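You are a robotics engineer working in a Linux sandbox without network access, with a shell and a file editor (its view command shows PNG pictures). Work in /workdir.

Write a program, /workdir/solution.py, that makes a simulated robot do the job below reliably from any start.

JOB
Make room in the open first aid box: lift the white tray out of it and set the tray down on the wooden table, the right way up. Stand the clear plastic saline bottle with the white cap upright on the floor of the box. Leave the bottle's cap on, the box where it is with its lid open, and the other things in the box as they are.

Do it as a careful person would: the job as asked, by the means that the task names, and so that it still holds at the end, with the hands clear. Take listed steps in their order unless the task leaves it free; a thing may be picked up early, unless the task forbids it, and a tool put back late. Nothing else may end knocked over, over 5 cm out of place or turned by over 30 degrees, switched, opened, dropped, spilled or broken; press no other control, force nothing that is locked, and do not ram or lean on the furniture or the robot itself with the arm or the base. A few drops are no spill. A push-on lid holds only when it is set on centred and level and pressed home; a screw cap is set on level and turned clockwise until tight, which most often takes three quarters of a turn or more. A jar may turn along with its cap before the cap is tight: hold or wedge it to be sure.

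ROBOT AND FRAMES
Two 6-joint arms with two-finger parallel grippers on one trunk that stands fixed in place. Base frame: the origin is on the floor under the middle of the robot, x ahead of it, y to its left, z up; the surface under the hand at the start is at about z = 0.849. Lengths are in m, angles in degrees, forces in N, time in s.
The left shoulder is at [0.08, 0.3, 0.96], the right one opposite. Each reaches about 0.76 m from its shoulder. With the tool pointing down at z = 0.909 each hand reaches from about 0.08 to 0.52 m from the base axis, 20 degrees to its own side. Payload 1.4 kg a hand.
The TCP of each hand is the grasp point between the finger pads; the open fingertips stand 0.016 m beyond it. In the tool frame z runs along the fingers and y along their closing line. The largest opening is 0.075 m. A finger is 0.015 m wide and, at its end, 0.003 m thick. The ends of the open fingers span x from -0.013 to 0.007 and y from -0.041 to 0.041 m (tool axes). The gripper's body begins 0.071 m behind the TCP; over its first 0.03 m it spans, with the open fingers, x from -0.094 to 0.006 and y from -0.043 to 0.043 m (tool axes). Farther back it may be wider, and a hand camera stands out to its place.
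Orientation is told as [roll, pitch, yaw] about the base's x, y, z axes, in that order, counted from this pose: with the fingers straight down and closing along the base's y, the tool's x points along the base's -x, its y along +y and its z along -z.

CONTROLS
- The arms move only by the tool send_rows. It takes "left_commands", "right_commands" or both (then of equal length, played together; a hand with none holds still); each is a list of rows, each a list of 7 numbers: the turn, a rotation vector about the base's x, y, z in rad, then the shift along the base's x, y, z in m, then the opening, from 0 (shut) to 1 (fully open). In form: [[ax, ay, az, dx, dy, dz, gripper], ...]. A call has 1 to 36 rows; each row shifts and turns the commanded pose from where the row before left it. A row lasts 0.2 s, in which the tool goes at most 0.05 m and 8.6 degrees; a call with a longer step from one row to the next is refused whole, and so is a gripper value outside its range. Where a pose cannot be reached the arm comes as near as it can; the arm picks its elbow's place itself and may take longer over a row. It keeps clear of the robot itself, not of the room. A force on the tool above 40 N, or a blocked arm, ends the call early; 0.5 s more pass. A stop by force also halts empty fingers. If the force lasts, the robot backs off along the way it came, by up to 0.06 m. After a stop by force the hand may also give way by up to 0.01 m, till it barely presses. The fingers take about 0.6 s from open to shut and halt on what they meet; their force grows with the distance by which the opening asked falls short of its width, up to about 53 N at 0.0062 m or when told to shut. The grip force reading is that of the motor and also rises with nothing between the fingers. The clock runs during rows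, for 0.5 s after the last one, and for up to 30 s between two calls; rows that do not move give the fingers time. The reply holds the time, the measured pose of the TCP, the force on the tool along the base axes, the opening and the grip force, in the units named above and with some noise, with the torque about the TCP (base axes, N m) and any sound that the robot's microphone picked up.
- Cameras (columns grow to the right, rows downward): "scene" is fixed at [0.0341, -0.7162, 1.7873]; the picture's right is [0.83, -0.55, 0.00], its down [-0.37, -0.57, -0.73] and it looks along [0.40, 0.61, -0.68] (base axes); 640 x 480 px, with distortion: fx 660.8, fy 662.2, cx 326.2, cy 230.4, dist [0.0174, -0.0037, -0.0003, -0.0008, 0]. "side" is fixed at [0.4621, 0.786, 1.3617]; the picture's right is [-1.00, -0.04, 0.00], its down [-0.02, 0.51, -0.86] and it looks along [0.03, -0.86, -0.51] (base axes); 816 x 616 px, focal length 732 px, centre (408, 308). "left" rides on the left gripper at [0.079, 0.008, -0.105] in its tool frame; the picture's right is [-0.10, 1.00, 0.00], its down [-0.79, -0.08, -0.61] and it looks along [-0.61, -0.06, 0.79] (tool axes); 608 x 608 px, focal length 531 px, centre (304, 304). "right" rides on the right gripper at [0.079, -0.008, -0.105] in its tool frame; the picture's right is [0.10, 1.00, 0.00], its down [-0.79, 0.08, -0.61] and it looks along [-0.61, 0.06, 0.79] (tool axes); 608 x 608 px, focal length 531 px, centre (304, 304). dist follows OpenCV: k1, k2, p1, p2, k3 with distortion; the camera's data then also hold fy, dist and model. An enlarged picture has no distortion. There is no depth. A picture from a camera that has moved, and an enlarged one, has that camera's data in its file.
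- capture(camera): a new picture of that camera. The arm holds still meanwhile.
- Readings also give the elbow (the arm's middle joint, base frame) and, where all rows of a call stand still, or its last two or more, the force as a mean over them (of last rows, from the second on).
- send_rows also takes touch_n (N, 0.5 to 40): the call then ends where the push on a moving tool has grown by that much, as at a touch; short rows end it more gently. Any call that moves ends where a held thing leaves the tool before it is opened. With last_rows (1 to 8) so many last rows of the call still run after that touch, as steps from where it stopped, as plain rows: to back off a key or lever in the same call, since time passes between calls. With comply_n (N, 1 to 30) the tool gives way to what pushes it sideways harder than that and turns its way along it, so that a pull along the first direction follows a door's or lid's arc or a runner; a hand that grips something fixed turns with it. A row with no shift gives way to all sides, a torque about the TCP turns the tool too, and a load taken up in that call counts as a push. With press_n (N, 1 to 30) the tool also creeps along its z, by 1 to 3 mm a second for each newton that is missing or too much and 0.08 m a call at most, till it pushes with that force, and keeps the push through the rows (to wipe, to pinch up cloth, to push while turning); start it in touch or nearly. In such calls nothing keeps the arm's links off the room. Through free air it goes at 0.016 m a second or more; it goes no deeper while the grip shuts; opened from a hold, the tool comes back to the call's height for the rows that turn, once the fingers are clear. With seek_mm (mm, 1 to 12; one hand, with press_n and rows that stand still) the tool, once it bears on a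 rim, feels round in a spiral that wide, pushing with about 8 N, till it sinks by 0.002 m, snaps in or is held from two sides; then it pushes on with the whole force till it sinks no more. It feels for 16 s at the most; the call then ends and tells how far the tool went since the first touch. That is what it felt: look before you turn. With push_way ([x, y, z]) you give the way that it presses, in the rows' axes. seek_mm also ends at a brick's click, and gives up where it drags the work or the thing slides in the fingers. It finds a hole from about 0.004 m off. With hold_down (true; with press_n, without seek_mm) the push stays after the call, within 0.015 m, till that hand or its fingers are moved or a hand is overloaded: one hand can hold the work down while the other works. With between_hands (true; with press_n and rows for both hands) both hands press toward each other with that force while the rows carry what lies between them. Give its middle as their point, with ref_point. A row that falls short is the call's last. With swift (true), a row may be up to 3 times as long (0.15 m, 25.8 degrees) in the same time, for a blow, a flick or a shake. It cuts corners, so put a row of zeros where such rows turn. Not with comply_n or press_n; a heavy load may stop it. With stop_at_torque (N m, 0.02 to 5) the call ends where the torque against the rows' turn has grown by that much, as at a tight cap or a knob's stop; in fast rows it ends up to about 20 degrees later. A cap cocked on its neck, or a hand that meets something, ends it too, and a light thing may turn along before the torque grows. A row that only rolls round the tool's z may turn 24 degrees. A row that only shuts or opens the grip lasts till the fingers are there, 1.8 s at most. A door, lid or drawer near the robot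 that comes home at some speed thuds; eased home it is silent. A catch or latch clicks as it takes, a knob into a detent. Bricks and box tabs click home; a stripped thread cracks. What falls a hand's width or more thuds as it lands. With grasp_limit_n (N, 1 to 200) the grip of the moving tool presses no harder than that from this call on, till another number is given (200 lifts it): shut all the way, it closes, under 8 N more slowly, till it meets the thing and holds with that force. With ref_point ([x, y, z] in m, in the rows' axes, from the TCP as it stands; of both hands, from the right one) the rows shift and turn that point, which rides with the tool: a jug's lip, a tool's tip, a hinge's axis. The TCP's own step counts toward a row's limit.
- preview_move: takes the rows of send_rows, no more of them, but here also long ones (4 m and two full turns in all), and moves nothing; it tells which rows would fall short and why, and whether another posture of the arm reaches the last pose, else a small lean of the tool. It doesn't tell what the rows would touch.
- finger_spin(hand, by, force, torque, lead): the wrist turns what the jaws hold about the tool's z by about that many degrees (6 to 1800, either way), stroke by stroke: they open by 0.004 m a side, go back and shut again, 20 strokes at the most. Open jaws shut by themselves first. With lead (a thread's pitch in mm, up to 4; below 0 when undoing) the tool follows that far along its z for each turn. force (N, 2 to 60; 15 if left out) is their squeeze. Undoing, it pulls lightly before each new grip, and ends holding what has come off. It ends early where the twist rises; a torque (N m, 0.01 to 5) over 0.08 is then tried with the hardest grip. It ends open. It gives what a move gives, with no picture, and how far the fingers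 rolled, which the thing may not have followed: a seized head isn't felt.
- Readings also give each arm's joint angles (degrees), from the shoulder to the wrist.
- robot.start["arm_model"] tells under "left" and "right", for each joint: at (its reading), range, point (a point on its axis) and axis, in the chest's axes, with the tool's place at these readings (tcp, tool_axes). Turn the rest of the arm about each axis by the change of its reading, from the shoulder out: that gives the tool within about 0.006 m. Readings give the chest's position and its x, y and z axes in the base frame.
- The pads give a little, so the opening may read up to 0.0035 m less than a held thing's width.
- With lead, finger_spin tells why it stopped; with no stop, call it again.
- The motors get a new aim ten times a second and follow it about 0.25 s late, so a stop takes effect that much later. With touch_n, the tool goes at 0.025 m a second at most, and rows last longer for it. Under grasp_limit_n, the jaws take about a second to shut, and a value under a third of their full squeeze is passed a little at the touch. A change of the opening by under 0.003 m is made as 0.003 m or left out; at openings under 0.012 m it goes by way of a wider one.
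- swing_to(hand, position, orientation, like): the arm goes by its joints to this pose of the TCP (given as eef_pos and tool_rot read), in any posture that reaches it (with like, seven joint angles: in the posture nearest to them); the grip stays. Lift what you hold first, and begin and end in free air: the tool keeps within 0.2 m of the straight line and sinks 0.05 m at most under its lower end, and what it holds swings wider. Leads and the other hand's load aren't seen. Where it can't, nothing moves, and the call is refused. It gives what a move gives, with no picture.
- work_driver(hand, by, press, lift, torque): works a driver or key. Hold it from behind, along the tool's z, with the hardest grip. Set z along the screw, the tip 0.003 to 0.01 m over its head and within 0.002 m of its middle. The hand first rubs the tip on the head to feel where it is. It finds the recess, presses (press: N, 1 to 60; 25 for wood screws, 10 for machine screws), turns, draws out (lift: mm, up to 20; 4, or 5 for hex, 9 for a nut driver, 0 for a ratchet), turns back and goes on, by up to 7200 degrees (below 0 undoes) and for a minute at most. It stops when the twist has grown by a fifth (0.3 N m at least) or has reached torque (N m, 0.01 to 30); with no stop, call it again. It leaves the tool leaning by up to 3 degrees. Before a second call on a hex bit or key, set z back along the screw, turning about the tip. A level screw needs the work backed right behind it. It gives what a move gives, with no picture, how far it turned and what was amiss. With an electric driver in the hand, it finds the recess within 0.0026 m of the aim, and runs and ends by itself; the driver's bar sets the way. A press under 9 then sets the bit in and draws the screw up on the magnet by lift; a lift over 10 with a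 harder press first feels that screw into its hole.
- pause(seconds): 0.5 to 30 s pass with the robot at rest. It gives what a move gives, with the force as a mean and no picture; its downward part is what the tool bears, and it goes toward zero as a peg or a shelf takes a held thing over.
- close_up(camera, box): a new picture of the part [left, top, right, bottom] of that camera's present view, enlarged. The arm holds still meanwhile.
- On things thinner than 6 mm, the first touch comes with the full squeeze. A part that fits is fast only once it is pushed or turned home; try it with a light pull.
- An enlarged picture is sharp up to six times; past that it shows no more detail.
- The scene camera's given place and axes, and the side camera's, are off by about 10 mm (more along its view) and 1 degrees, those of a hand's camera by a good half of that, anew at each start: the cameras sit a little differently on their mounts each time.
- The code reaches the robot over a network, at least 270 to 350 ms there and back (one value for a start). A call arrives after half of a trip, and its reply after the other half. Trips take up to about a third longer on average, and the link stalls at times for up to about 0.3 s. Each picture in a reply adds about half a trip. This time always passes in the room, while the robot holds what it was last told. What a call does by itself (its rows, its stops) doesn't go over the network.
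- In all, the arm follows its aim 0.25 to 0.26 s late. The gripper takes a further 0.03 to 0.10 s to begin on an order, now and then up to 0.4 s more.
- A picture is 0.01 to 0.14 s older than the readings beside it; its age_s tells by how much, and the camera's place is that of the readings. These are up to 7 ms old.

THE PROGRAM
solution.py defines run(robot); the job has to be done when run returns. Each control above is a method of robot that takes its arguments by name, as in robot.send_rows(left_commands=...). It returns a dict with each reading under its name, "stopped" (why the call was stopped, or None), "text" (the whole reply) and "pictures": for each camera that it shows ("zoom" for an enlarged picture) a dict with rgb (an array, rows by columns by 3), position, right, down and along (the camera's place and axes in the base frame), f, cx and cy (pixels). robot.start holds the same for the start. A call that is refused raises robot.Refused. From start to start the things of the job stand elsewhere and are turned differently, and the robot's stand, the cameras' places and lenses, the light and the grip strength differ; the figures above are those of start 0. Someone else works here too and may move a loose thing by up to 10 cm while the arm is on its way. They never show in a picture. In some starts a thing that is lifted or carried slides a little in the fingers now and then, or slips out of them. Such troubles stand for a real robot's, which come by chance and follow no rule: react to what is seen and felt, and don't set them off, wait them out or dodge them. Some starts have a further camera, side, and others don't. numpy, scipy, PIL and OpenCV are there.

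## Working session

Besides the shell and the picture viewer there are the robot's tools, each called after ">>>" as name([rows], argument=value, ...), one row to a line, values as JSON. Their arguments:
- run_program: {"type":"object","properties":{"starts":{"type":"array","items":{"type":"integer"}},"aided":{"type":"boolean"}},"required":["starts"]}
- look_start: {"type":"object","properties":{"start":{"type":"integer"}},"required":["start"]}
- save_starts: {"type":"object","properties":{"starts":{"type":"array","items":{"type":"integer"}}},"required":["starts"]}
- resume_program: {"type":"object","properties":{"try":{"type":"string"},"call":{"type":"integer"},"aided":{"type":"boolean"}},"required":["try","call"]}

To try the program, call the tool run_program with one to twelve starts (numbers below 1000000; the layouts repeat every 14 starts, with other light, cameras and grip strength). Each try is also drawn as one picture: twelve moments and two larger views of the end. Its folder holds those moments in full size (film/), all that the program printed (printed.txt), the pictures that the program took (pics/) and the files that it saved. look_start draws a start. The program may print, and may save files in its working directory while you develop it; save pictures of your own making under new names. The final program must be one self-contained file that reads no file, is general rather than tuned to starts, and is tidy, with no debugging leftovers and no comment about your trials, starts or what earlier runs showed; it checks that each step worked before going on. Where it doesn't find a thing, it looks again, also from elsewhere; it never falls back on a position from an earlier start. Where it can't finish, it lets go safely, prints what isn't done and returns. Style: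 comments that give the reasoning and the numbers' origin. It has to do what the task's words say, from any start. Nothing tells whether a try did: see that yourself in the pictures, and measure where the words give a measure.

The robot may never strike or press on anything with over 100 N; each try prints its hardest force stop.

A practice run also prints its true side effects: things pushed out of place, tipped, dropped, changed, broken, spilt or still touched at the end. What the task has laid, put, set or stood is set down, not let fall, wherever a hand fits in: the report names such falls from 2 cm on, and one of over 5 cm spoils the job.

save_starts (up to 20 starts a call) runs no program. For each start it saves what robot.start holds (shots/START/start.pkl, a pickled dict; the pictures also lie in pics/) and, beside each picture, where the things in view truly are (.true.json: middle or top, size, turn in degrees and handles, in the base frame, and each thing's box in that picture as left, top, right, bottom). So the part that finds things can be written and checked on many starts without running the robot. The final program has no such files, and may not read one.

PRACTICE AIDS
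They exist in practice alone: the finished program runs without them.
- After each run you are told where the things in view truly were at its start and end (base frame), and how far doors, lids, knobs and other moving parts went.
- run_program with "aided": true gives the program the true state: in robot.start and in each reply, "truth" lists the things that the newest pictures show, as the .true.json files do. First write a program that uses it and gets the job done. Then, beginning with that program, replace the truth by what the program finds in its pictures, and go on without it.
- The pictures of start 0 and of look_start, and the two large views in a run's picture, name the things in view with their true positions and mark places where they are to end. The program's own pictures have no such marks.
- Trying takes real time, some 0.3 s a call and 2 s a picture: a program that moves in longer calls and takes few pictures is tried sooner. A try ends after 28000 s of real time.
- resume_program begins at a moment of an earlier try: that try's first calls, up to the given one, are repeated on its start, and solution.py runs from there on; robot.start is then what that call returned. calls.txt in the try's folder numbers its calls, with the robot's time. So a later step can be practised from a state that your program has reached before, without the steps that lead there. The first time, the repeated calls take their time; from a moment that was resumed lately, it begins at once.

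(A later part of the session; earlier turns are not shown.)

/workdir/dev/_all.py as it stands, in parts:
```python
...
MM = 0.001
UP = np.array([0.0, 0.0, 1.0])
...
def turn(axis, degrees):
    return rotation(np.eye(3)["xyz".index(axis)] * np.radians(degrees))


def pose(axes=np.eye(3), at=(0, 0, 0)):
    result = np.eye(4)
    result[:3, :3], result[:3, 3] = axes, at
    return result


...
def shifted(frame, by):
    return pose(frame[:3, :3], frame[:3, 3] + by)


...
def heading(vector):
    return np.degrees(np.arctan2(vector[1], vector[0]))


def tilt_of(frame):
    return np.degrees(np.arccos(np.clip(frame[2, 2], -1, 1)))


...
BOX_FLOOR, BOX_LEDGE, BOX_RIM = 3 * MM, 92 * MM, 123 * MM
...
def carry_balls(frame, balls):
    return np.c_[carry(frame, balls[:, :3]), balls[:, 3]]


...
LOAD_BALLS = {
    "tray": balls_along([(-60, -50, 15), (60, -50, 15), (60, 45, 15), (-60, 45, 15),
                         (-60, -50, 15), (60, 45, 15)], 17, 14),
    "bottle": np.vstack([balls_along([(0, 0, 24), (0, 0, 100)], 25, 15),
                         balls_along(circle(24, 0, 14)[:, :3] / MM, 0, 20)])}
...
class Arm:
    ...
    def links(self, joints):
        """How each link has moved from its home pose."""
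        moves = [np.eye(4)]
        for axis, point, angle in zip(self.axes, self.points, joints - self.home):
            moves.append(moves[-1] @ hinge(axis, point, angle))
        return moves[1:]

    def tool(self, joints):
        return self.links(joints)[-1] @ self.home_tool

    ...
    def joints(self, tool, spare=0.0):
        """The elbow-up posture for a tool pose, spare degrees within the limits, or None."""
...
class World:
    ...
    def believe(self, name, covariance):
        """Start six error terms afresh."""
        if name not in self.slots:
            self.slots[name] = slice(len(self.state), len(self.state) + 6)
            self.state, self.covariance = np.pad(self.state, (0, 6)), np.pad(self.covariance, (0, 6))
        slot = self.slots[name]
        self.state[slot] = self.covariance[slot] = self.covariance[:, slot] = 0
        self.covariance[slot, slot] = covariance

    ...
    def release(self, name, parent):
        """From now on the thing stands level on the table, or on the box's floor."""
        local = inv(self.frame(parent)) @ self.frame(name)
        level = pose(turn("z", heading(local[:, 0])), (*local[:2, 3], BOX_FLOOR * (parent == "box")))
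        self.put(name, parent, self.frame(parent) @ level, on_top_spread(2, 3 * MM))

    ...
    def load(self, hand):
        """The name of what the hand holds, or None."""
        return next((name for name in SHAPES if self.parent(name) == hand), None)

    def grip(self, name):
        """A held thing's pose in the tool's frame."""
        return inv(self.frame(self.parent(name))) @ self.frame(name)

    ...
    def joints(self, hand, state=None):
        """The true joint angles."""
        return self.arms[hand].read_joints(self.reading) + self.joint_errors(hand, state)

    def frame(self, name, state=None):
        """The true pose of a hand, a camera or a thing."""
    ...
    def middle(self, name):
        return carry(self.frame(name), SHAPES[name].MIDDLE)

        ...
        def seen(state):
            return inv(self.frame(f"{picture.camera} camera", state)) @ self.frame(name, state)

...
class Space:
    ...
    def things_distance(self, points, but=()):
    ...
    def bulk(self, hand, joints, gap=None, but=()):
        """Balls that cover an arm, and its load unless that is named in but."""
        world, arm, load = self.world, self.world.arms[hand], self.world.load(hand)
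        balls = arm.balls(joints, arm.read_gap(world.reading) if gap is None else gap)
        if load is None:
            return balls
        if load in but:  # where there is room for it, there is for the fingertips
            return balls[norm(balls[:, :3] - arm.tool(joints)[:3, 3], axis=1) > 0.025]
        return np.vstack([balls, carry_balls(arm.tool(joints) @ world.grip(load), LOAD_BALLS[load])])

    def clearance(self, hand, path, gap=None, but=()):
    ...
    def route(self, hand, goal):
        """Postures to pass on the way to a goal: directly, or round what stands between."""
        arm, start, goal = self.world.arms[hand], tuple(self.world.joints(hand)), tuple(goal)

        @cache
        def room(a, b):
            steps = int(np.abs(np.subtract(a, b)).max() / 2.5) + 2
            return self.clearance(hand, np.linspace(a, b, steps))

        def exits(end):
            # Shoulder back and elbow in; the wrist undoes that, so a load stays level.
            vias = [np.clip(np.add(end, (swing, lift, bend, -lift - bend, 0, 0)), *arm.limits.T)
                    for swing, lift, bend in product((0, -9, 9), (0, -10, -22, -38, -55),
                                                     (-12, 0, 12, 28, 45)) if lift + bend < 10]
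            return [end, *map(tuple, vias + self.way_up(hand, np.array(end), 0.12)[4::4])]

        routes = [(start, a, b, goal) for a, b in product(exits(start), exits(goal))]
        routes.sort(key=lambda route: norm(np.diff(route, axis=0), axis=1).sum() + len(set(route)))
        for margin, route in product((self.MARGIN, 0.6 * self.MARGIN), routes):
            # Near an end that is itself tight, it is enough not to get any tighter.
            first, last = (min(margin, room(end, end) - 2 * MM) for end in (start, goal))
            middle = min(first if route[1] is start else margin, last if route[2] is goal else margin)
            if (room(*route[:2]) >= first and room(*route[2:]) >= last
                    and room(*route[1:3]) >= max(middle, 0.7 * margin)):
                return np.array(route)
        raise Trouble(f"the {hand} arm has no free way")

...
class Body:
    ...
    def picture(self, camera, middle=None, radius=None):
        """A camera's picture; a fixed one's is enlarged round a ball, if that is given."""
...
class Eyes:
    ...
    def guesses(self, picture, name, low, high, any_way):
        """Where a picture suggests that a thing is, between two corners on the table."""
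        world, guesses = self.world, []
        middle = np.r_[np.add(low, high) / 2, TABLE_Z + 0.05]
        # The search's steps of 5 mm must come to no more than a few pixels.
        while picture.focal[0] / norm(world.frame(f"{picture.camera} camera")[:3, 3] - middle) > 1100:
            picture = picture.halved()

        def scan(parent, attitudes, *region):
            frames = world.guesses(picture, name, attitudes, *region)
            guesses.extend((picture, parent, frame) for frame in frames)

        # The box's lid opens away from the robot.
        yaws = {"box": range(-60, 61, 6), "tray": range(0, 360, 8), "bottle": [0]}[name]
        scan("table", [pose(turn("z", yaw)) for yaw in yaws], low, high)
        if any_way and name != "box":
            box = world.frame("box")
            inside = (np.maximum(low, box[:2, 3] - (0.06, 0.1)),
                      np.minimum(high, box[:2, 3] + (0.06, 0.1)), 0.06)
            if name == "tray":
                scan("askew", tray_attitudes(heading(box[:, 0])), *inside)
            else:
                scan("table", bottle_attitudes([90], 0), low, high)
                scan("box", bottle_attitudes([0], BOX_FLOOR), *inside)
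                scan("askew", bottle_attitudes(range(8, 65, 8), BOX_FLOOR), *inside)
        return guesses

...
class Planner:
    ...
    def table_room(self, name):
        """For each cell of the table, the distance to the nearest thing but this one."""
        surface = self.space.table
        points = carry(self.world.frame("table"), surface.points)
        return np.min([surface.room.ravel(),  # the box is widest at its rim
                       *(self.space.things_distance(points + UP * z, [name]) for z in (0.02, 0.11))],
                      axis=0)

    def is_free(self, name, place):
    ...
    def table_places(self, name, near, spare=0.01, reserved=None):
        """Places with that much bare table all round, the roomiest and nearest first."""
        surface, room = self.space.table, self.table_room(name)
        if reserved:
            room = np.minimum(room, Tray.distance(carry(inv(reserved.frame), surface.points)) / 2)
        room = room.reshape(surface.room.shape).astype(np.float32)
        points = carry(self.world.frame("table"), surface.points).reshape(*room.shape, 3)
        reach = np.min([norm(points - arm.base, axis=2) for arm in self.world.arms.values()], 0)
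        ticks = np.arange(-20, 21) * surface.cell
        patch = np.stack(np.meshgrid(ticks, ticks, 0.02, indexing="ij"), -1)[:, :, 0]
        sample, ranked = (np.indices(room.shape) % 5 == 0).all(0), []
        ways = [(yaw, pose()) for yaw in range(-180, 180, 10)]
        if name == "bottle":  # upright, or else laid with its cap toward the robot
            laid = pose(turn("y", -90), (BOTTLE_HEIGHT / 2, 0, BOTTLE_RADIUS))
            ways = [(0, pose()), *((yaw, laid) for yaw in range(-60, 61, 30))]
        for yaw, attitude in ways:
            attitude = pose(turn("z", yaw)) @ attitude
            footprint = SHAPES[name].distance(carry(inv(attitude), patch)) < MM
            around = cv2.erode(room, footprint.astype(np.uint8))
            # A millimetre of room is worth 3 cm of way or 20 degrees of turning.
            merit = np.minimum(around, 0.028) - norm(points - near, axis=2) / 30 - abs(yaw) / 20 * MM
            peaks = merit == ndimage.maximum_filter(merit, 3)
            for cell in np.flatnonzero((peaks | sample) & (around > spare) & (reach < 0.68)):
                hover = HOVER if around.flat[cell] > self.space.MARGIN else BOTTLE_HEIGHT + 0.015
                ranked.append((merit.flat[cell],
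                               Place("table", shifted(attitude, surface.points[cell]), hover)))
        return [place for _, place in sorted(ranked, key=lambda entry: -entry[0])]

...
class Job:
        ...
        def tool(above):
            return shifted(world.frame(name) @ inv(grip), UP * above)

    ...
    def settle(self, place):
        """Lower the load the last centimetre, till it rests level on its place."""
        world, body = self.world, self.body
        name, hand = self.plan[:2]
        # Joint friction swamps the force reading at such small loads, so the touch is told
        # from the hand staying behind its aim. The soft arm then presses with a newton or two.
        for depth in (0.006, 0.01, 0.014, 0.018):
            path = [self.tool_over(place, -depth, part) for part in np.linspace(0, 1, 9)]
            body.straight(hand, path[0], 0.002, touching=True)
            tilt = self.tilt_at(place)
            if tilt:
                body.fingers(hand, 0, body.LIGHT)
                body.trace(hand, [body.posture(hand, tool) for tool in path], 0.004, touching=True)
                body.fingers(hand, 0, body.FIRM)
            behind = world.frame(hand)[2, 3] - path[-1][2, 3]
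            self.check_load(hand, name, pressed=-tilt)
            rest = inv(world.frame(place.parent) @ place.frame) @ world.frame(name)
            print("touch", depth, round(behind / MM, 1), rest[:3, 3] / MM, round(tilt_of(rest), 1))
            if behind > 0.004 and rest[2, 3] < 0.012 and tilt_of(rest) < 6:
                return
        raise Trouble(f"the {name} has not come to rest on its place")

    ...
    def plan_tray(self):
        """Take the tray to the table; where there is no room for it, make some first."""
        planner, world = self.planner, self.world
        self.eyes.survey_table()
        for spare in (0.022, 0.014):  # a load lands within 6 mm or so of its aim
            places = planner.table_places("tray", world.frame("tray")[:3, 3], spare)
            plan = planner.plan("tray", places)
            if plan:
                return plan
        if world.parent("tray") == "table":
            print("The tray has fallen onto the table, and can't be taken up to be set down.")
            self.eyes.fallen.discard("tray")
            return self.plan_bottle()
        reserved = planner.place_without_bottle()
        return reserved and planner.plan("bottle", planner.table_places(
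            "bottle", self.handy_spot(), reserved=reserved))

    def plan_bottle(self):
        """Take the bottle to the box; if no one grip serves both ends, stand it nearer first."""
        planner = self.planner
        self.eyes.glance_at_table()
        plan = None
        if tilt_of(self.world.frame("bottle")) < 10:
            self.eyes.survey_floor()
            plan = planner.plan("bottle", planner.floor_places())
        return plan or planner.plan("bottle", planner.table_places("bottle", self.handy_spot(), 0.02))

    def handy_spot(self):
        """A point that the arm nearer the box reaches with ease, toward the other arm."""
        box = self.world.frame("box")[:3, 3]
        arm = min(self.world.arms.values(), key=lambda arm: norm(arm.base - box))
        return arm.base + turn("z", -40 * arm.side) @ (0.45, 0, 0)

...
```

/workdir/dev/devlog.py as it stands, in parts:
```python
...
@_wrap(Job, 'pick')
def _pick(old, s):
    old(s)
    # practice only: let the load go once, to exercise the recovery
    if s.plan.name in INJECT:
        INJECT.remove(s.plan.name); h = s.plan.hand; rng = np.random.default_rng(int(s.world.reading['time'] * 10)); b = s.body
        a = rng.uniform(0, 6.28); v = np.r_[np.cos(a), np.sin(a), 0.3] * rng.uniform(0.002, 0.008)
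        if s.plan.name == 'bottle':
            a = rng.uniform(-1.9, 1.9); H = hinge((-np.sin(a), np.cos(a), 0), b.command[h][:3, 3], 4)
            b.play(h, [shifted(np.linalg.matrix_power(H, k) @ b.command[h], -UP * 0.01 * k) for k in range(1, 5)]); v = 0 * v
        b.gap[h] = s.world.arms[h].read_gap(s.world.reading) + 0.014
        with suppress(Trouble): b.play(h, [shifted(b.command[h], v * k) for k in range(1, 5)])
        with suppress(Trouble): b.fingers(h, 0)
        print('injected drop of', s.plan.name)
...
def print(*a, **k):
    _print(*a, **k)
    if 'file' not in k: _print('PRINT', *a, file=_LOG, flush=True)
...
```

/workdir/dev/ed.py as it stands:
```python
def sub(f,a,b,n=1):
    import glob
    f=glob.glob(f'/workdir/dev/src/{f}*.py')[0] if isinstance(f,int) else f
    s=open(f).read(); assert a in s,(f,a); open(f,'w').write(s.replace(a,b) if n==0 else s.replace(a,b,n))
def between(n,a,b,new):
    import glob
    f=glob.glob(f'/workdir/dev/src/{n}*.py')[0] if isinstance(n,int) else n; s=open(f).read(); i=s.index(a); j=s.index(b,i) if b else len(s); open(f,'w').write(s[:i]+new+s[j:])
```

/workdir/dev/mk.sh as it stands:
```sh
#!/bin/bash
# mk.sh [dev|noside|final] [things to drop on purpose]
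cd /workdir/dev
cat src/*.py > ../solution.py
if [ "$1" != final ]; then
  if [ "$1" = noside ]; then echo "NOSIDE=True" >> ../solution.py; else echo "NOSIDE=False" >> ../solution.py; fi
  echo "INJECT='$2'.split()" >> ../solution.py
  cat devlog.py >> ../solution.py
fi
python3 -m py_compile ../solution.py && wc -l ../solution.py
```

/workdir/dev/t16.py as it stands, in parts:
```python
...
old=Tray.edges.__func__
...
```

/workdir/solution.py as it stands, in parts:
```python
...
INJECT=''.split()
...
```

View /workdir/tmp/a.png

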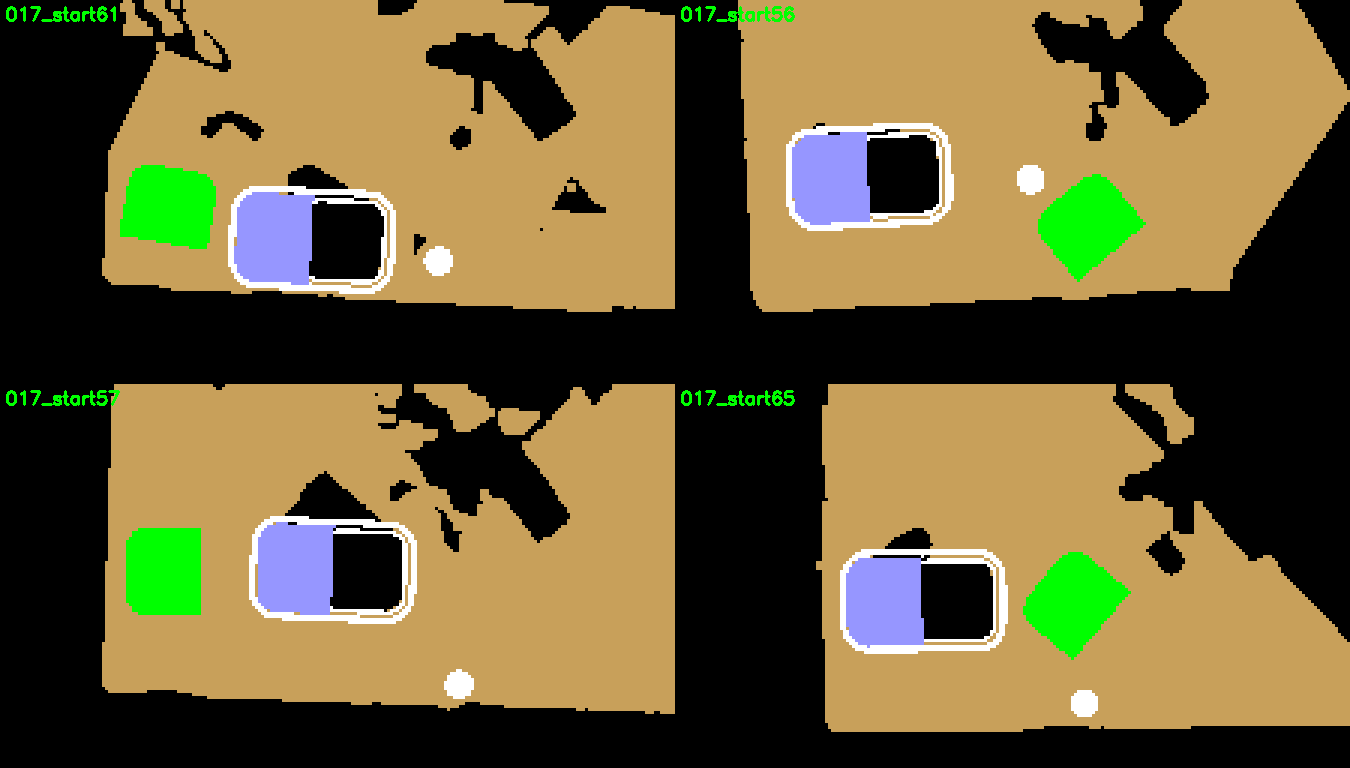

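```bash
cd /workdir/dev; export OMP_NUM_THREADS=1 OPENBLAS_NUM_THREADS=1
python3 - <<'EOF'
from ed import *
sub(60,'''        routes = [(start, a, b, goal) for a, b in product(exits(start), exits(goal))]
        routes.sort(key=lambda route: norm(np.diff(route, axis=0), axis=1).sum() + len(set(route)))
''','''        @cache
        def ahead(joints):
            return (arm.tool(np.array(joints)) @ self.world.grip(load))[0, 3] if load else 0

        def length(route):
            # A load belongs over the table, and the table's edge is toward the robot: each
            # millimetre that a load is drawn back counts as a degree of way.
            back = min(ahead(start), ahead(goal)) - min(map(ahead, route))
            return norm(np.diff(route, axis=0), axis=1).sum() + len(set(route)) + back / MM

        routes = sorted(product([start], exits(start), exits(goal), [goal]), key=length)
''')
sub(60,'''        arm, start, goal = self.world.arms[hand], tuple(self.world.joints(hand)), tuple(goal)
''','''        arm, load = self.world.arms[hand], self.world.load(hand)
        start, goal = tuple(self.world.joints(hand)), tuple(goal)
''')
EOF
python3 t17.py '017*' '014*' > /tmp/new.txt; diff <(cut -c1-78 /tmp/old.txt) <(cut -c1-78 /tmp/new.txt) | grep '^[<>]'
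```

```text
< 014_start12   tray   left   back   18 (  18,  37) top  209 tilt    4 len  103 
> 014_start12   tray   left   back    0 (   0,  88) top  204 tilt    4 len  117 
< 014_start13   tray   left   back  103 (   0, 103) top  185 tilt    1 len   80 
< 014_start13   bottle left   back    0 (   0,   0) top  161 tilt    0 len   83 
> 014_start13   tray   left   back    0 (  35,   0) top  203 tilt    4 len   81 
> 014_start13   bottle left   back    0 (   0,  55) top  157 tilt    0 len   82 
< 017_start56   tray   left   back   53 (  20,  53) top  204 tilt    1 len   82 
> 017_start56   tray   left   back    0 (   5,   0) top  182 tilt   10 len   82 
< 017_start58   bottle left   back   61 (  61,   0) top  160 tilt    0 len   62 
> 017_start58   bottle left   back    0 (   0,   0) top  181 tilt    8 len   82 
< 017_start61   tray   left   back   26 (  26,  17) top  216 tilt   15 len  180 
< 017_start61   bottle left   back  127 ( 127,   0) top  151 tilt    0 len   70 
> 017_start61   tray   left   back    0 (   0,  17) top  201 tilt   15 len  185 
> 017_start61   bottle left   back    0 (   0,   0) top  182 tilt   12 len   91 
< 017_start63   tray   left   back   45 (   0,  45) top  165 tilt    0 len   89 
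> 017_start63   tray   left   back    0 (  33,   0) top  212 tilt    0 len   91 
< 017_start65   tray   left   back   30 (  30,   0) top  204 tilt    6 len   83 
> 017_start65   tray   left   back    0 (   0,   0) top  233 tilt   10 len  104 
< 017_start65   bottle left   back   58 (  58,   0) top  156 tilt    0 len   69 
< 017_start66   tray   left   back   26 (   0,  26) top  262 tilt   21 len  166 
> 017_start65   bottle left   back    0 (   0,  86) top  192 tilt    0 len   85 
> 017_start66   tray   left   back    6 (  46,   0) top  217 tilt   12 len  166 
```

```bash
cd /workdir; for f in runs/01[3-7]*/log.txt; do a=$(grep -m1 "bottle@table" $f | sed 's/.*now \(\[[^]]*\]\).*/\1/'); n=$(grep -n -m1 "^PLAN bottle" $f | cut -d: -f1); b=$(tail -n +$n $f | grep -m2 "bottle@table" | tail -1 | sed 's/.*now \(\[[^]]*\]\).*/\1/'); echo "$f $a $b $(grep -c Trouble $f) $(grep -c 'not where' $f)"; done | sed 's/runs.//; s/.log.txt//' | awk '{gsub(/[][]/," "); d=sqrt(($2-$5)^2+($3-$6)^2); printf "%s:%.0f,%s,%s  ", $1,d,$8,$9} END{print ""}'; awk 'length>100{print FILENAME":"FNR": "length}' dev/src/*.py
```

```text
013_start37:9,0,0  013_start38:8,0,0  013_start44:7,0,0  013_start46:6,0,0  013_start47:10,0,0  013_start48:10,0,0  013_start49:8,0,0  013_start50:2,1,0  013_start51:17,0,0  013_start52:7,0,0  013_start53:3,0,0  013_start54:17,0,0  014_start12:9,0,0  014_start13:2,0,0  014_start20:7,0,0  014_start7:14,0,0  015_start0:29,2,0  015_start10:3,2,0  015_start3:18,2,0  015_start4:33,6,0  015_start6:22,3,1  015_start8:13,3,0  016_start0:29,0,0  016_start3:17,1,0  016_start37:7,0,0  016_start4:36,2,0  016_start46:14,0,0  016_start6:20,0,0  017_start55:16,0,0  017_start56:5,0,0  017_start57:12,0,0  017_start58:14,0,0  017_start59:3,0,0  017_start60:11,0,0  017_start61:2,5,0  017_start62:8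,0,0  017_start63:14,2,0  017_start64:1,0,0  017_start65:15,3,0  017_start66:1,0,0  
dev/src/50_world.py:61: 101
dev/src/50_world.py:89: 101
dev/src/60_space.py:116: 101
dev/src/60_space.py:171: 102
dev/src/80_eyes.py:124: 102
dev/src/85_plans.py:139: 101
dev/src/85_plans.py:167: 101
dev/src/90_job.py:193: 102
```

```bash
cd /workdir/dev; export OMP_NUM_THREADS=1 OPENBLAS_NUM_THREADS=1; cat > t18.py <<'EOF'
import pickle,glob,sys,numpy as np
first=True
for d in sorted(sum((glob.glob(f'/workdir/runs/{p}') for p in sys.argv[1:]),[])):
    P=sorted(glob.glob(d+'/plan*bottle.pkl'))
    if not P: continue
    n=int(P[0].split('plan')[-1][:3])+9; seen={}; out={}
    for k in range(0,n):
        try: name,kw,r=pickle.load(open(f'{d}/c{k:03d}.pkl','rb'))
        except Exception: break
        T=r.get('truth') or []
        if first and T: print(str(T)[:400]); first=False
        if isinstance(T,dict): T=T.get('things',[]) or sum((v if isinstance(v,list) else [] for v in T.values()),[])
        names=[t['name'] for t in T]
        for t in T:
            p=np.array(t.get('middle',t.get('top',[0,0,0]))); L=seen.setdefault(t['name'],[])
            if L and min(np.linalg.norm(p-q) for q in L)>0.008 and names.count(t['name'])==1 and 'tray' not in t['name']: out.setdefault(t['name'],(k,(p-L[-1]).round(3).tolist()))
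            L.append(p)
    print(d[14:],out)
EOF
python3 t18.py '01[3-7]*' | cut -c1-420
```

```text
[{'name': 'white tray', 'centre': [0.552, 0.311, 0.963], 'size': [0.127, 0.148, 0.031], 'yaw': -90.0, 'tilt': 0, 'foot_top_z': [0.947, 0.978]}, {'name': 'wooden table', 'top': [0.693, -0.192, 0.855], 'size': [1.2, 0.71], 'yaw': -90.0}, {'name': 'clear saline bottle', 'centre': [0.379, -0.021, 0.924], 'size': [0.049, 0.049, 0.138], 'yaw': 143.0, 'tilt': 0, 'foot_top_z': [0.855, 0.993]}, {'name': 'f
013_start37 {}
013_start38 {}
013_start44 {}
013_start46 {}
013_start47 {}
013_start48 {}
013_start49 {}
013_start50 {}
013_start51 {}
013_start52 {}
013_start53 {}
013_start54 {}
014_start12 {}
014_start13 {}
014_start20 {}
014_start7 {}
015_start0 {}
015_start10 {}
015_start3 {}
015_start4 {}
015_start6 {}
015_start8 {}
016_start0 {}
016_start3 {}
016_start37 {}
016_start4 {}
016_start46 {}
016_start6 {}
017_start55 {}
017_start56 {}
017_start57 {}
017_start58 {}
017_start59 {}
017_start60 {}
017_start61 {}
017_start62 {}
017_start63 {}
017_start64 {}
017_start65 {}
017_start66 {}
```

```bash
cd /workdir/dev; export OMP_NUM_THREADS=1 OPENBLAS_NUM_THREADS=1; sed -i "s/t.get('middle'/t.get('centre'/; s/^first=True/first=False/" t18.py; python3 t18.py '00[8-9]*' '01[0-7]*' > /tmp/moved.txt; wc -l < /tmp/moved.txt; grep -v '{}' /tmp/moved.txt | cut -c1-300
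```

```text
69
009_start5 {'tape spool': (47, [0.137, 0.041, 0.0])}
009_start9 {'clear saline bottle': (86, [0.0, 0.0, 0.06]), 'clear saline bottle cap': (86, [0.0, 0.0, 0.06])}
010_start2 {'balm jar lid': (74, [0.005, -0.041, 0.0]), 'green balm jar': (74, [0.005, -0.041, 0.0]), 'dark green carton': (74, [0.004, -0.037, 0.0]), 'light blue carton': (74, [0.008, -0.037, 0.0]), 'red carrying handle': (74, [0.005, -0.028, 0.0]), 'first aid box lid': (74, [0.005, -0.028, 0.0]), 
011_start20 {'clear saline bottle': (148, [0.057, -0.089, -0.045]), 'clear saline bottle cap': (148, [0.118, -0.108, -0.109])}
012_start40 {'clear saline bottle': (90, [0.0, 0.001, 0.061]), 'clear saline bottle cap': (90, [0.0, 0.001, 0.061])}
012_start41 {'clear saline bottle': (91, [-0.001, 0.0, 0.057]), 'clear saline bottle cap': (91, [0.0, 0.0, 0.058])}
013_start46 {'clear saline bottle': (44, [0.0, 0.001, 0.062]), 'clear saline bottle cap': (44, [-0.001, 0.001, 0.062])}
013_start48 {'clear saline bottle': (101, [0.0, 0.001, 0.055]), 'clear saline bottle cap': (101, [0.0, 0.0, 0.055])}
013_start54 {'clear saline bottle': (93, [0.0, 0.0, 0.061]), 'clear saline bottle cap': (93, [0.0, 0.0, 0.06])}
```

```bash
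cd /workdir; grep -E "^\[(5[0-9]|6[0-9]|7[0-5])\] send_rows|PRINT|PLAN" runs/010_start2/log.txt | cut -c1-200 | head -30
```

```text
PLAN tray places=239 None 3.6s errors [-0.3 -1.  -0.5  0.2 -0.8  0.9] [-0.3  0.5  0.2  1.5 -1.1 -0. ]
PLAN tray places=739 ('left', 24, array([ -0. , -62.4,  23.5]), 'table', array([480., 405.,   0.]), -90, 0.06) 1.0s errors [-0.3 -1.  -0.5  0.2 -0.8  0.9] [-0.3  0.5  0.2  1.5 -1.1 -0. ]
[53] send_rows fingers<pick<step<run left n=4 t=159.9 F=[2.5, 0.2, 1.8] gap=0.0021 gf=24.4 
[54] send_rows straight left n=15 t=163.8 F=[-4.7, 3.0, -2.7] gap=0.0021 gf=23.6 
[58] send_rows travel left n=36 t=176.0 F=[3.4, 0.7, 0.4] gap=0.0021 gf=23.8 
[59] send_rows travel left n=11 t=179.0 F=[-1.1, 0.9, 0.1] gap=0.0021 gf=24.4 
[69] send_rows straight left n=6 t=189.4 F=[-3.2, -2.0, -1.2] gap=0.0021 gf=24.2 
[70] send_rows straight left n=10 t=192.3 F=[0.3, -0.8, 0.0] gap=0.0021 gf=23.5 
[74] send_rows straight left n=17 t=203.2 F=[0.7, 1.2, -2.2] gap=0.0021 gf=24.2 
[75] send_rows straight left n=4 t=204.9 F=[0.4, 2.2, -2.4] gap=0.0021 gf=23.7 
PRINT touch 0.006 13.1 [-6.7 10.6  5. ] 0.6
PLAN bottle places=10 ('left', 40, array([ -0. ,   0. , 131.7]), 'box', array([-12.,  74.,   3.]), 0, 0.145) 0.2s errors [-0.  -1.2  0.1 -1.  -1.2  1.5] [-1.1  0.5 -0.2  1.5 -0.9 -0.4]
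PRINT Trouble: something is in the left hand's way.
PRINT Trouble: the tray is nowhere to be seen.
PRINT Trouble: the tray is nowhere to be seen.
PRINT Trouble: the tray is nowhere to be seen.
PRINT Trouble: the tray is nowhere to be seen.
PRINT Trouble: the tray is nowhere to be seen.
PRINT Trouble: the tray is nowhere to be seen.
PRINT Not done: the tray has not been seen standing on the table.
PRINT Not done: the bottle has not been seen standing in the box.
PRINT calls 305 real 1897s cpu 551s
```

```bash
cd /workdir/dev; export OMP_NUM_THREADS=1 OPENBLAS_NUM_THREADS=1
cat > src/00_doc.py <<'EOF'
"""Lift the tray out of the first aid box, then stand the saline bottle in the box.

There is no depth, the things are white or clear, and the fingers truly lie some degrees from
where they are read. So the program goes by the things' shapes:

- The edges of the box, the tray and the bottle are fitted to the pictures (Picture). One filter
  turns the fits into poses, and calibrates the cameras and the joints as it goes (World).
- The table and the box's floor count as free only where they have been seen bare (Space, Eyes).
- A hand, a grip and a place are chosen together, so that one grip serves both ends of a move
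  (Planner). The tray is pinched by a wall; the bottle by its cap, which stands out of the box.
- A thing is looked at before it is gripped, felt and seen in the fingers on its way, lowered
  till it rests, and seen at its place afterwards (Body, Job). After any trouble the next move is
  decided afresh from what is then seen, so what has been moved or has slipped is sought and
  taken up again.
"""
EOF
python3 - <<'EOF'
from ed import *
sub(90,'''            print("touch", depth, round(behind / MM, 1), rest[:3, 3] / MM, round(tilt_of(rest), 1))
''','')
sub(50,'''            self.state, self.covariance = np.pad(self.state, (0, 6)), np.pad(self.covariance, (0, 6))
''','''            self.state = np.pad(self.state, (0, 6))
            self.covariance = np.pad(self.covariance, (0, 6))
''')
sub(50,'''        level = pose(turn("z", heading(local[:, 0])), (*local[:2, 3], BOX_FLOOR * (parent == "box")))
''','''        floor = BOX_FLOOR if parent == "box" else 0
        level = pose(turn("z", heading(local[:, 0])), (*local[:2, 3], floor))
''')
sub(60,'''        return np.vstack([balls, carry_balls(arm.tool(joints) @ world.grip(load), LOAD_BALLS[load])])
''','''        carried = carry_balls(arm.tool(joints) @ world.grip(load), LOAD_BALLS[load])
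        return np.vstack([balls, carried])
''')
sub(60,'''            middle = min(first if route[1] is start else margin, last if route[2] is goal else margin)
''','''            middle = min(first if route[1] is start else margin,
                         last if route[2] is goal else margin)
''')
sub(80,'''        # The search's steps of 5 mm must come to no more than a few pixels.
        while picture.focal[0] / norm(world.frame(f"{picture.camera} camera")[:3, 3] - middle) > 1100:
''','''        distance = norm(world.frame(f"{picture.camera} camera")[:3, 3] - middle)
        # The search's steps of 5 mm must come to no more than the pixels that it forgives.
        while 5 * MM * picture.focal[0] / distance > 5.5:
''')
sub(85,'''        return np.min([surface.room.ravel(),  # the box is widest at its rim
                       *(self.space.things_distance(points + UP * z, [name]) for z in (0.02, 0.11))],
                      axis=0)
''','''        # The higher layer is for the box, which is widest at its rim.
        layers = [self.space.things_distance(points + UP * z, [name]) for z in (0.02, 0.11)]
        return np.min([surface.room.ravel(), *layers], axis=0)
''')
sub(85,'''            merit = np.minimum(around, 0.028) - norm(points - near, axis=2) / 30 - abs(yaw) / 20 * MM
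''','''            merit = (np.minimum(around, 0.028) - norm(points - near, axis=2) / 30
                     - abs(yaw) / 20 * MM)
''')
sub(90,'''        return plan or planner.plan("bottle", planner.table_places("bottle", self.handy_spot(), 0.02))
''','''        return plan or planner.plan(
            "bottle", planner.table_places("bottle", self.handy_spot(), spare=0.02))
''')
sub(90,"# a load lands within 6 mm or so of its aim","# the soft arm misses its aim by some millimetres")
s=open('devlog.py').read()
s=s.replace('''def _pick(old, s):
    old(s)
''','''def _pick(old, s):
    # practice only: a wrong belief stands for a thing that someone has moved
    if s.plan.name == 'bottle' and 'moved' in INJECT:
        INJECT.remove('moved'); w = s.world; rng = np.random.default_rng(int(w.reading['time'] * 10)); p, N = w.links['bottle']
        for _ in range(40):
            a = rng.uniform(0, 6.28); v = np.r_[np.cos(a), np.sin(a), 0] * rng.uniform(0.02, 0.1); w.links['bottle'] = (p, shifted(N, v))
            if s.space.things_distance(w.middle('bottle')[None], ['bottle'])[0] < 0.04: continue
            plan = s.planner.plan('bottle', [s.plan.place])
            if plan: s.plan = plan; print('injected wrong belief', v * 1e3); break
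        else: w.links['bottle'] = (p, N)
    old(s)
''')
open('devlog.py','w').write(s)
EOF
awk 'length>100{print FILENAME":"FNR": "length}' src/*.py; ./mk.sh dev moved
```

```text
2117 ../solution.py
```

>>> run_program(starts=[61,56,58,55,65,66], aided=true)

```text
start 61: the program ran to its end; ended at 630 s after 244 calls; force stops 0; side effects: none; picture: runs/018_start61/film.png
truly, at the start (base frame, m): white tray middle [0.466, 0.105, 0.952], turned -93.0 degrees; wooden table top [0.712, -0.233, 0.845], turned -93.0 degrees; clear saline bottle middle [0.424, -0.17, 0.914], turned 157.0 degrees; first aid box top [0.462, 0.041, 0.848], turned -93.0 degrees; clear saline bottle cap middle [0.424, -0.17, 0.977], turned 157.0 degrees; balm jar lid middle [0.429, 0.057, 0.895], turned -73.0 degrees; green balm jar middle [0.429, 0.057, 0.873], turned -73.0 degrees; white tape cover middle [0.628, -0.209, 0.858], turned -73.0 degrees; tape spool middle [0.628, -0.209, 0.858], turned -73.0 degrees; dark green carton middle [0.491, 0.06, 0.879], turned -92.0 degrees; first aid box middle [0.465, 0.04, 0.907], turned -93.0 degrees; light blue carton middle [0.485, 0.017, 0.881], turned -92.0 degrees; gauze packet middle [0.698, -0.33, 0.85]; bandage roll middle [0.721, -0.239, 0.857]; red carrying handle middle [0.618, 0.032, 1.009], turned to 0.0 degrees (shut 0.0, open 90.0); first aid box lid middle [0.617, 0.032, 1.037], turned to 115.0 degrees (shut 0.0, open 115.0)
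truly, at the end (base frame, m): white tray middle [0.516, 0.275, 0.86], turned 170.0 degrees; wooden table top [0.712, -0.233, 0.845], turned -93.0 degrees; clear saline bottle middle [0.464, 0.113, 0.917], turned -177.0 degrees; first aid box top [0.462, 0.041, 0.848], turned -93.0 degrees; clear saline bottle cap middle [0.464, 0.113, 0.98], turned -177.0 degrees; balm jar lid middle [0.429, 0.057, 0.895], turned -73.0 degrees; dark green carton middle [0.491, 0.06, 0.879], turned -92.0 degrees; first aid box middle [0.465, 0.04, 0.907], turned -93.0 degrees; green balm jar middle [0.429, 0.057, 0.873], turned -73.0 degrees; light blue carton middle [0.485, 0.017, 0.881], turned -92.0 degrees; red carrying handle middle [0.618, 0.031, 1.009], turned to 0.1 degrees (shut 0.0, open 90.0); first aid box lid middle [0.617, 0.032, 1.037], turned to 115.0 degrees (shut 0.0, open 115.0); red latch middle [0.623, 0.031, 1.126], turned to -20.0 degrees (shut 0.0, open 80.0); white tape cover middle [0.628, -0.209, 0.858], turned -73.0 degrees; tape spool middle [0.628, -0.209, 0.858], turned -73.0 degrees
truly, parts that move: red carrying handle turns from 0 (shut) to 90 (open) degrees: 0 at the start, 0 to 0.1 on the way, 0.1 at the end; first aid box lid turns from 0 (shut) to 115 (open) degrees: 115 at the start, 115 to 115 on the way, 115 at the end; red latch turns from 0 (shut) to 80 (open) degrees: -20 at the start, -20 to -20 on the way, -20 at the end
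injected wrong belief [-35.1 -36.4   0. ]
Trouble: the bottle is not where it was.
Trouble: stopped in row 11 (left hand): the held thing left the tool; the commanded pose is now the measured one.
Trouble: stopped in row 10 (left hand): the held thing left the tool; the commanded pose is now the measured one.
Done: the tray is on the table and the bottle stands in the box.
calls 245 real 638s cpu 116s

start 56: the program ran to its end; ended at 1005 s after 444 calls; force stops 0; side effects: none; picture: runs/018_start56/film.png
truly, at the start (base frame, m): white tray middle [0.567, 0.308, 0.949], turned -87.0 degrees; wooden table top [0.73, -0.15, 0.841], turned -87.0 degrees; clear saline bottle middle [0.564, -0.026, 0.91], turned -137.0 degrees; first aid box top [0.57, 0.243, 0.844], turned -87.0 degrees; balm jar lid middle [0.536, 0.256, 0.891], turned -67.0 degrees; green balm jar middle [0.536, 0.256, 0.869], turned -67.0 degrees; first aid box middle [0.573, 0.243, 0.904], turned -87.0 degrees; dark green carton middle [0.597, 0.266, 0.875], turned -86.0 degrees; white tape cover middle [0.644, -0.135, 0.855], turned -67.0 degrees; tape spool middle [0.644, -0.135, 0.855], turned -67.0 degrees; light blue carton middle [0.595, 0.222, 0.877], turned -86.0 degrees; clear saline bottle cap middle [0.564, -0.026, 0.974], turned -137.0 degrees; gauze packet middle [0.727, -0.249, 0.846]; bandage roll middle [0.739, -0.156, 0.854]; short bandage roll middle [0.783, -0.121, 0.854]; white tape cover middle [0.776, -0.08, 0.855], turned -137.0 degrees
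truly, at the end (base frame, m): white tray middle [0.432, -0.228, 0.857], turned -106.0 degrees; wooden table top [0.73, -0.15, 0.841], turned -87.0 degrees; clear saline bottle middle [0.561, 0.315, 0.913], turned -142.0 degrees; first aid box top [0.567, 0.245, 0.844], turned -89.0 degrees; clear saline bottle cap middle [0.561, 0.315, 0.977], turned -142.0 degrees; balm jar lid middle [0.532, 0.258, 0.891], turned -69.0 degrees; green balm jar middle [0.532, 0.258, 0.869], turned -69.0 degrees; first aid box middle [0.57, 0.245, 0.904], turned -89.0 degrees; dark green carton middle [0.594, 0.267, 0.875], turned -88.0 degrees; light blue carton middle [0.591, 0.223, 0.877], turned -88.0 degrees
truly, parts that move: first aid box lid turns from 0 (shut) to 115 (open) degrees: 115 at the start, 115 to 115 on the way, 115 at the end; red carrying handle turns from 0 (shut) to 90 (open) degrees: 0 at the start, 0 to 0.3 on the way, 0.3 at the end; red latch turns from 0 (shut) to 80 (open) degrees: -20 at the start, -20.1 to -20 on the way, -20.1 at the end
injected wrong belief [-0.5 23.5  0. ]
Trouble: stopped in row 8 (left hand): the held thing left the tool; the commanded pose is now the measured one.
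Trouble: stopped in row 8 (right hand): the held thing left the tool; the commanded pose is now the measured one.
Trouble: stopped in row 4 (right hand): the held thing left the tool; the commanded pose is now the measured one.
Trouble: stopped in row 8 (left hand): the held thing left the tool; the commanded pose is now the measured one.
Trouble: the bottle is not where it was.
Done: the tray is on the table and the bottle stands in the box.
calls 445 real 1229s cpu 255s

start 58: the program ran to its end; ended at 356 s after 168 calls; force stops 0; side effects: none; picture: runs/018_start58/film.png
truly, at the start (base frame, m): white tray middle [0.482, 0.227, 0.966], turned -89.0 degrees; wooden table top [0.728, -0.092, 0.858], turned -89.0 degrees; clear saline bottle middle [0.408, -0.022, 0.927], turned 164.0 degrees; green balm jar middle [0.449, 0.176, 0.886], turned -69.0 degrees; balm jar lid middle [0.449, 0.176, 0.908], turned -69.0 degrees; first aid box middle [0.486, 0.162, 0.921], turned -89.0 degrees; dark green carton middle [0.511, 0.184, 0.892], turned -88.0 degrees; light blue carton middle [0.508, 0.14, 0.894], turned -88.0 degrees; clear saline bottle cap middle [0.408, -0.022, 0.991], turned 164.0 degrees; white tape cover middle [0.643, -0.074, 0.872], turned -69.0 degrees; tape spool middle [0.643, -0.074, 0.872], turned -69.0 degrees; gauze packet middle [0.722, -0.19, 0.863]; red carrying handle middle [0.64, 0.165, 1.023], turned to 0.0 degrees (shut 0.0, open 90.0); bandage roll middle [0.737, -0.098, 0.87]; first aid box lid middle [0.639, 0.165, 1.051], turned to 115.0 degrees (shut 0.0, open 115.0); red latch middle [0.645, 0.165, 1.14], turned to -20.0 degrees (shut 0.0, open 80.0)
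truly, at the end (base frame, m): white tray middle [0.61, 0.411, 0.874], turned -120.0 degrees; wooden table top [0.728, -0.092, 0.858], turned -89.0 degrees; clear saline bottle middle [0.475, 0.238, 0.93], turned -163.0 degrees; first aid box top [0.483, 0.162, 0.861], turned -89.0 degrees; clear saline bottle cap middle [0.475, 0.238, 0.994], turned -163.0 degrees; balm jar lid middle [0.45, 0.176, 0.908], turned -69.0 degrees; green balm jar middle [0.45, 0.176, 0.886], turned -69.0 degrees; first aid box middle [0.487, 0.162, 0.921], turned -89.0 degrees; dark green carton middle [0.511, 0.184, 0.892], turned -88.0 degrees; light blue carton middle [0.508, 0.14, 0.894], turned -88.0 degrees; first aid box lid middle [0.639, 0.165, 1.051], turned to 115.0 degrees (shut 0.0, open 115.0); red latch middle [0.645, 0.165, 1.14], turned to -20.0 degrees (shut 0.0, open 80.0); red carrying handle middle [0.64, 0.165, 1.023], turned to 0.1 degrees (shut 0.0, open 90.0)
truly, parts that move: red carrying handle turns from 0 (shut) to 90 (open) degrees: 0 at the start, 0 to 0.1 on the way, 0.1 at the end; first aid box lid turns from 0 (shut) to 115 (open) degrees: 115 at the start, 115 to 115 on the way, 115 at the end; red latch turns from 0 (shut) to 80 (open) degrees: -20 at the start, -20 to -20 on the way, -20 at the end
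injected wrong belief [-47.6   5.3   0. ]
Trouble: the bottle is not where it was.
Done: the tray is on the table and the bottle stands in the box.
calls 169 real 413s cpu 73s

start 55: the program ran to its end; ended at 405 s after 174 calls; force stops 0; side effects: none; picture: runs/018_start55/film.png
truly, at the start (base frame, m): white tray middle [0.574, 0.209, 0.959], turned -95.0 degrees; wooden table top [0.672, -0.258, 0.852], turned -95.0 degrees; clear saline bottle middle [0.359, -0.054, 0.921], turned -29.0 degrees; first aid box top [0.568, 0.145, 0.855], turned -95.0 degrees; green balm jar middle [0.536, 0.163, 0.88], turned -75.0 degrees; balm jar lid middle [0.536, 0.163, 0.902], turned -75.0 degrees; white tape cover middle [0.589, -0.231, 0.866], turned -75.0 degrees; tape spool middle [0.589, -0.231, 0.865], turned -75.0 degrees; first aid box middle [0.571, 0.145, 0.915], turned -95.0 degrees; dark green carton middle [0.598, 0.164, 0.886], turned -94.0 degrees; gauze packet middle [0.654, -0.355, 0.857]; light blue carton middle [0.59, 0.12, 0.888], turned -94.0 degrees; clear saline bottle cap middle [0.359, -0.054, 0.985], turned -29.0 degrees; bandage roll middle [0.68, -0.265, 0.864]; short bandage roll middle [0.728, -0.237, 0.865]; white tape cover middle [0.727, -0.195, 0.866], turned -145.0 degrees
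truly, at the end (base frame, m): white tray middle [0.556, -0.108, 0.867], turned -150.0 degrees; wooden table top [0.672, -0.258, 0.852], turned -95.0 degrees; clear saline bottle middle [0.572, 0.217, 0.924], turned 12.0 degrees; first aid box top [0.568, 0.145, 0.855], turned -95.0 degrees; clear saline bottle cap middle [0.572, 0.217, 0.988], turned 12.0 degrees; balm jar lid middle [0.536, 0.163, 0.902], turned -75.0 degrees; green balm jar middle [0.536, 0.163, 0.88], turned -75.0 degrees; first aid box middle [0.571, 0.145, 0.915], turned -95.0 degrees; white tape cover middle [0.589, -0.231, 0.866], turned -75.0 degrees; tape spool middle [0.589, -0.231, 0.865], turned -75.0 degrees; dark green carton middle [0.598, 0.164, 0.886], turned -94.0 degrees; light blue carton middle [0.59, 0.12, 0.888], turned -94.0 degrees
truly, parts that move: first aid box lid turns from 0 (shut) to 115 (open) degrees: 115 at the start, 115 to 115 on the way, 115 at the end; red carrying handle turns from 0 (shut) to 90 (open) degrees: 0 at the start, 0 to 0.1 on the way, 0.1 at the end; red latch turns from 0 (shut) to 80 (open) degrees: -20 at the start, -20 to -20 on the way, -20 at the end
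injected wrong belief [46.3 14.1  0. ]
Trouble: the bottle is not where it was.
Done: the tray is on the table and the bottle stands in the box.
calls 175 real 452s cpu 77s

start 65: the program ran to its end; ended at 367 s after 163 calls; force stops 0; side effects: none; picture: runs/018_start65/film.png
truly, at the start (base frame, m): white tray middle [0.502, 0.211, 0.965], turned -90.0 degrees; wooden table top [0.643, -0.292, 0.858], turned -90.0 degrees; clear saline bottle middle [0.329, -0.121, 0.927], turned 143.0 degrees; white tape cover middle [0.558, -0.273, 0.871], turned -70.0 degrees; tape spool middle [0.558, -0.273, 0.871], turned -70.0 degrees; green balm jar middle [0.468, 0.161, 0.886], turned -70.0 degrees; balm jar lid middle [0.468, 0.161, 0.908], turned -70.0 degrees; clear saline bottle cap middle [0.329, -0.121, 0.99], turned 143.0 degrees; first aid box middle [0.505, 0.146, 0.92], turned -90.0 degrees; gauze packet middle [0.635, -0.391, 0.863]; bandage roll middle [0.652, -0.298, 0.87]; dark green carton middle [0.53, 0.168, 0.892], turned -89.0 degrees; light blue carton middle [0.526, 0.124, 0.894], turned -89.0 degrees; short bandage roll middle [0.697, -0.266, 0.87]; white tape cover middle [0.692, -0.225, 0.871], turned -140.0 degrees; tape spool middle [0.692, -0.225, 0.871], turned -140.0 degrees
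truly, at the end (base frame, m): white tray middle [0.501, -0.105, 0.873], turned -130.0 degrees; wooden table top [0.643, -0.292, 0.858], turned -90.0 degrees; clear saline bottle middle [0.5, 0.219, 0.93], turned -169.0 degrees; first aid box top [0.502, 0.146, 0.861], turned -90.0 degrees; clear saline bottle cap middle [0.5, 0.219, 0.993], turned -169.0 degrees; balm jar lid middle [0.469, 0.161, 0.908], turned -70.0 degrees; green balm jar middle [0.469, 0.161, 0.886], turned -70.0 degrees; first aid box middle [0.505, 0.146, 0.92], turned -90.0 degrees; dark green carton middle [0.53, 0.168, 0.892], turned -89.0 degrees; light blue carton middle [0.527, 0.124, 0.894], turned -89.0 degrees; white tape cover middle [0.558, -0.273, 0.871], turned -70.0 degrees; tape spool middle [0.558, -0.273, 0.871], turned -70.0 degrees; first aid box lid middle [0.658, 0.146, 1.05], turned to 115.0 degrees (shut 0.0, open 115.0); red carrying handle middle [0.659, 0.146, 1.022], turned to 0.1 degrees (shut 0.0, open 90.0); red latch middle [0.664, 0.146, 1.139], turned to -20.0 degrees (shut 0.0, open 80.0)
truly, parts that move: first aid box lid turns from 0 (shut) to 115 (open) degrees: 115 at the start, 115 to 115 on the way, 115 at the end; red carrying handle turns from 0 (shut) to 90 (open) degrees: 0 at the start, 0 to 0.1 on the way, 0.1 at the end; red latch turns from 0 (shut) to 80 (open) degrees: -20 at the start, -20 to -20 on the way, -20 at the end
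injected wrong belief [ 15.7 -43.7   0. ]
Trouble: the bottle is not where it was.
Done: the tray is on the table and the bottle stands in the box.
calls 164 real 411s cpu 69s

start 66: the program ran to its end; ended at 393 s after 172 calls; force stops 0; side effects: none; picture: runs/018_start66/film.png
truly, at the start (base frame, m): white tray middle [0.51, 0.208, 0.949], turned -89.0 degrees; wooden table top [0.696, -0.111, 0.841], turned -89.0 degrees; clear saline bottle middle [0.485, -0.191, 0.91], turned 170.0 degrees; clear saline bottle cap middle [0.485, -0.191, 0.974], turned 170.0 degrees; balm jar lid middle [0.478, 0.157, 0.891], turned -69.0 degrees; green balm jar middle [0.478, 0.157, 0.869], turned -69.0 degrees; first aid box middle [0.515, 0.144, 0.904], turned -89.0 degrees; dark green carton middle [0.539, 0.166, 0.875], turned -88.0 degrees; light blue carton middle [0.537, 0.122, 0.877], turned -88.0 degrees; white tape cover middle [0.61, -0.094, 0.855], turned -69.0 degrees; tape spool middle [0.61, -0.094, 0.855], turned -69.0 degrees; gauze packet middle [0.69, -0.21, 0.846]; bandage roll middle [0.705, -0.117, 0.853]; red carrying handle middle [0.668, 0.146, 1.006], turned to 0.0 degrees (shut 0.0, open 90.0); short bandage roll middle [0.75, -0.084, 0.854]; first aid box lid middle [0.667, 0.147, 1.033], turned to 115.0 degrees (shut 0.0, open 115.0)
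truly, at the end (base frame, m): white tray middle [0.469, 0.382, 0.857], turned -170.0 degrees; wooden table top [0.696, -0.111, 0.841], turned -89.0 degrees; clear saline bottle middle [0.506, 0.217, 0.913], turned -151.0 degrees; clear saline bottle cap middle [0.506, 0.217, 0.977], turned -151.0 degrees; balm jar lid middle [0.478, 0.157, 0.891], turned -69.0 degrees; green balm jar middle [0.478, 0.157, 0.869], turned -69.0 degrees; first aid box middle [0.515, 0.144, 0.904], turned -89.0 degrees; dark green carton middle [0.539, 0.166, 0.875], turned -88.0 degrees; light blue carton middle [0.537, 0.122, 0.877], turned -88.0 degrees; red carrying handle middle [0.668, 0.147, 1.006], turned to 0.1 degrees (shut 0.0, open 90.0); first aid box lid middle [0.667, 0.147, 1.033], turned to 115.0 degrees (shut 0.0, open 115.0); red latch middle [0.673, 0.147, 1.123], turned to -20.0 degrees (shut 0.0, open 80.0)
truly, parts that move: red carrying handle turns from 0 (shut) to 90 (open) degrees: 0 at the start, 0 to 0.1 on the way, 0.1 at the end; first aid box lid turns from 0 (shut) to 115 (open) degrees: 115 at the start, 115 to 115 on the way, 115 at the end; red latch turns from 0 (shut) to 80 (open) degrees: -20 at the start, -20 to -20 on the way, -20 at the end
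injected wrong belief [-41.1 -13.5   0. ]
Trouble: the bottle is not where it was.
Done: the tray is on the table and the bottle stands in the box.
calls 173 real 437s cpu 65s
```

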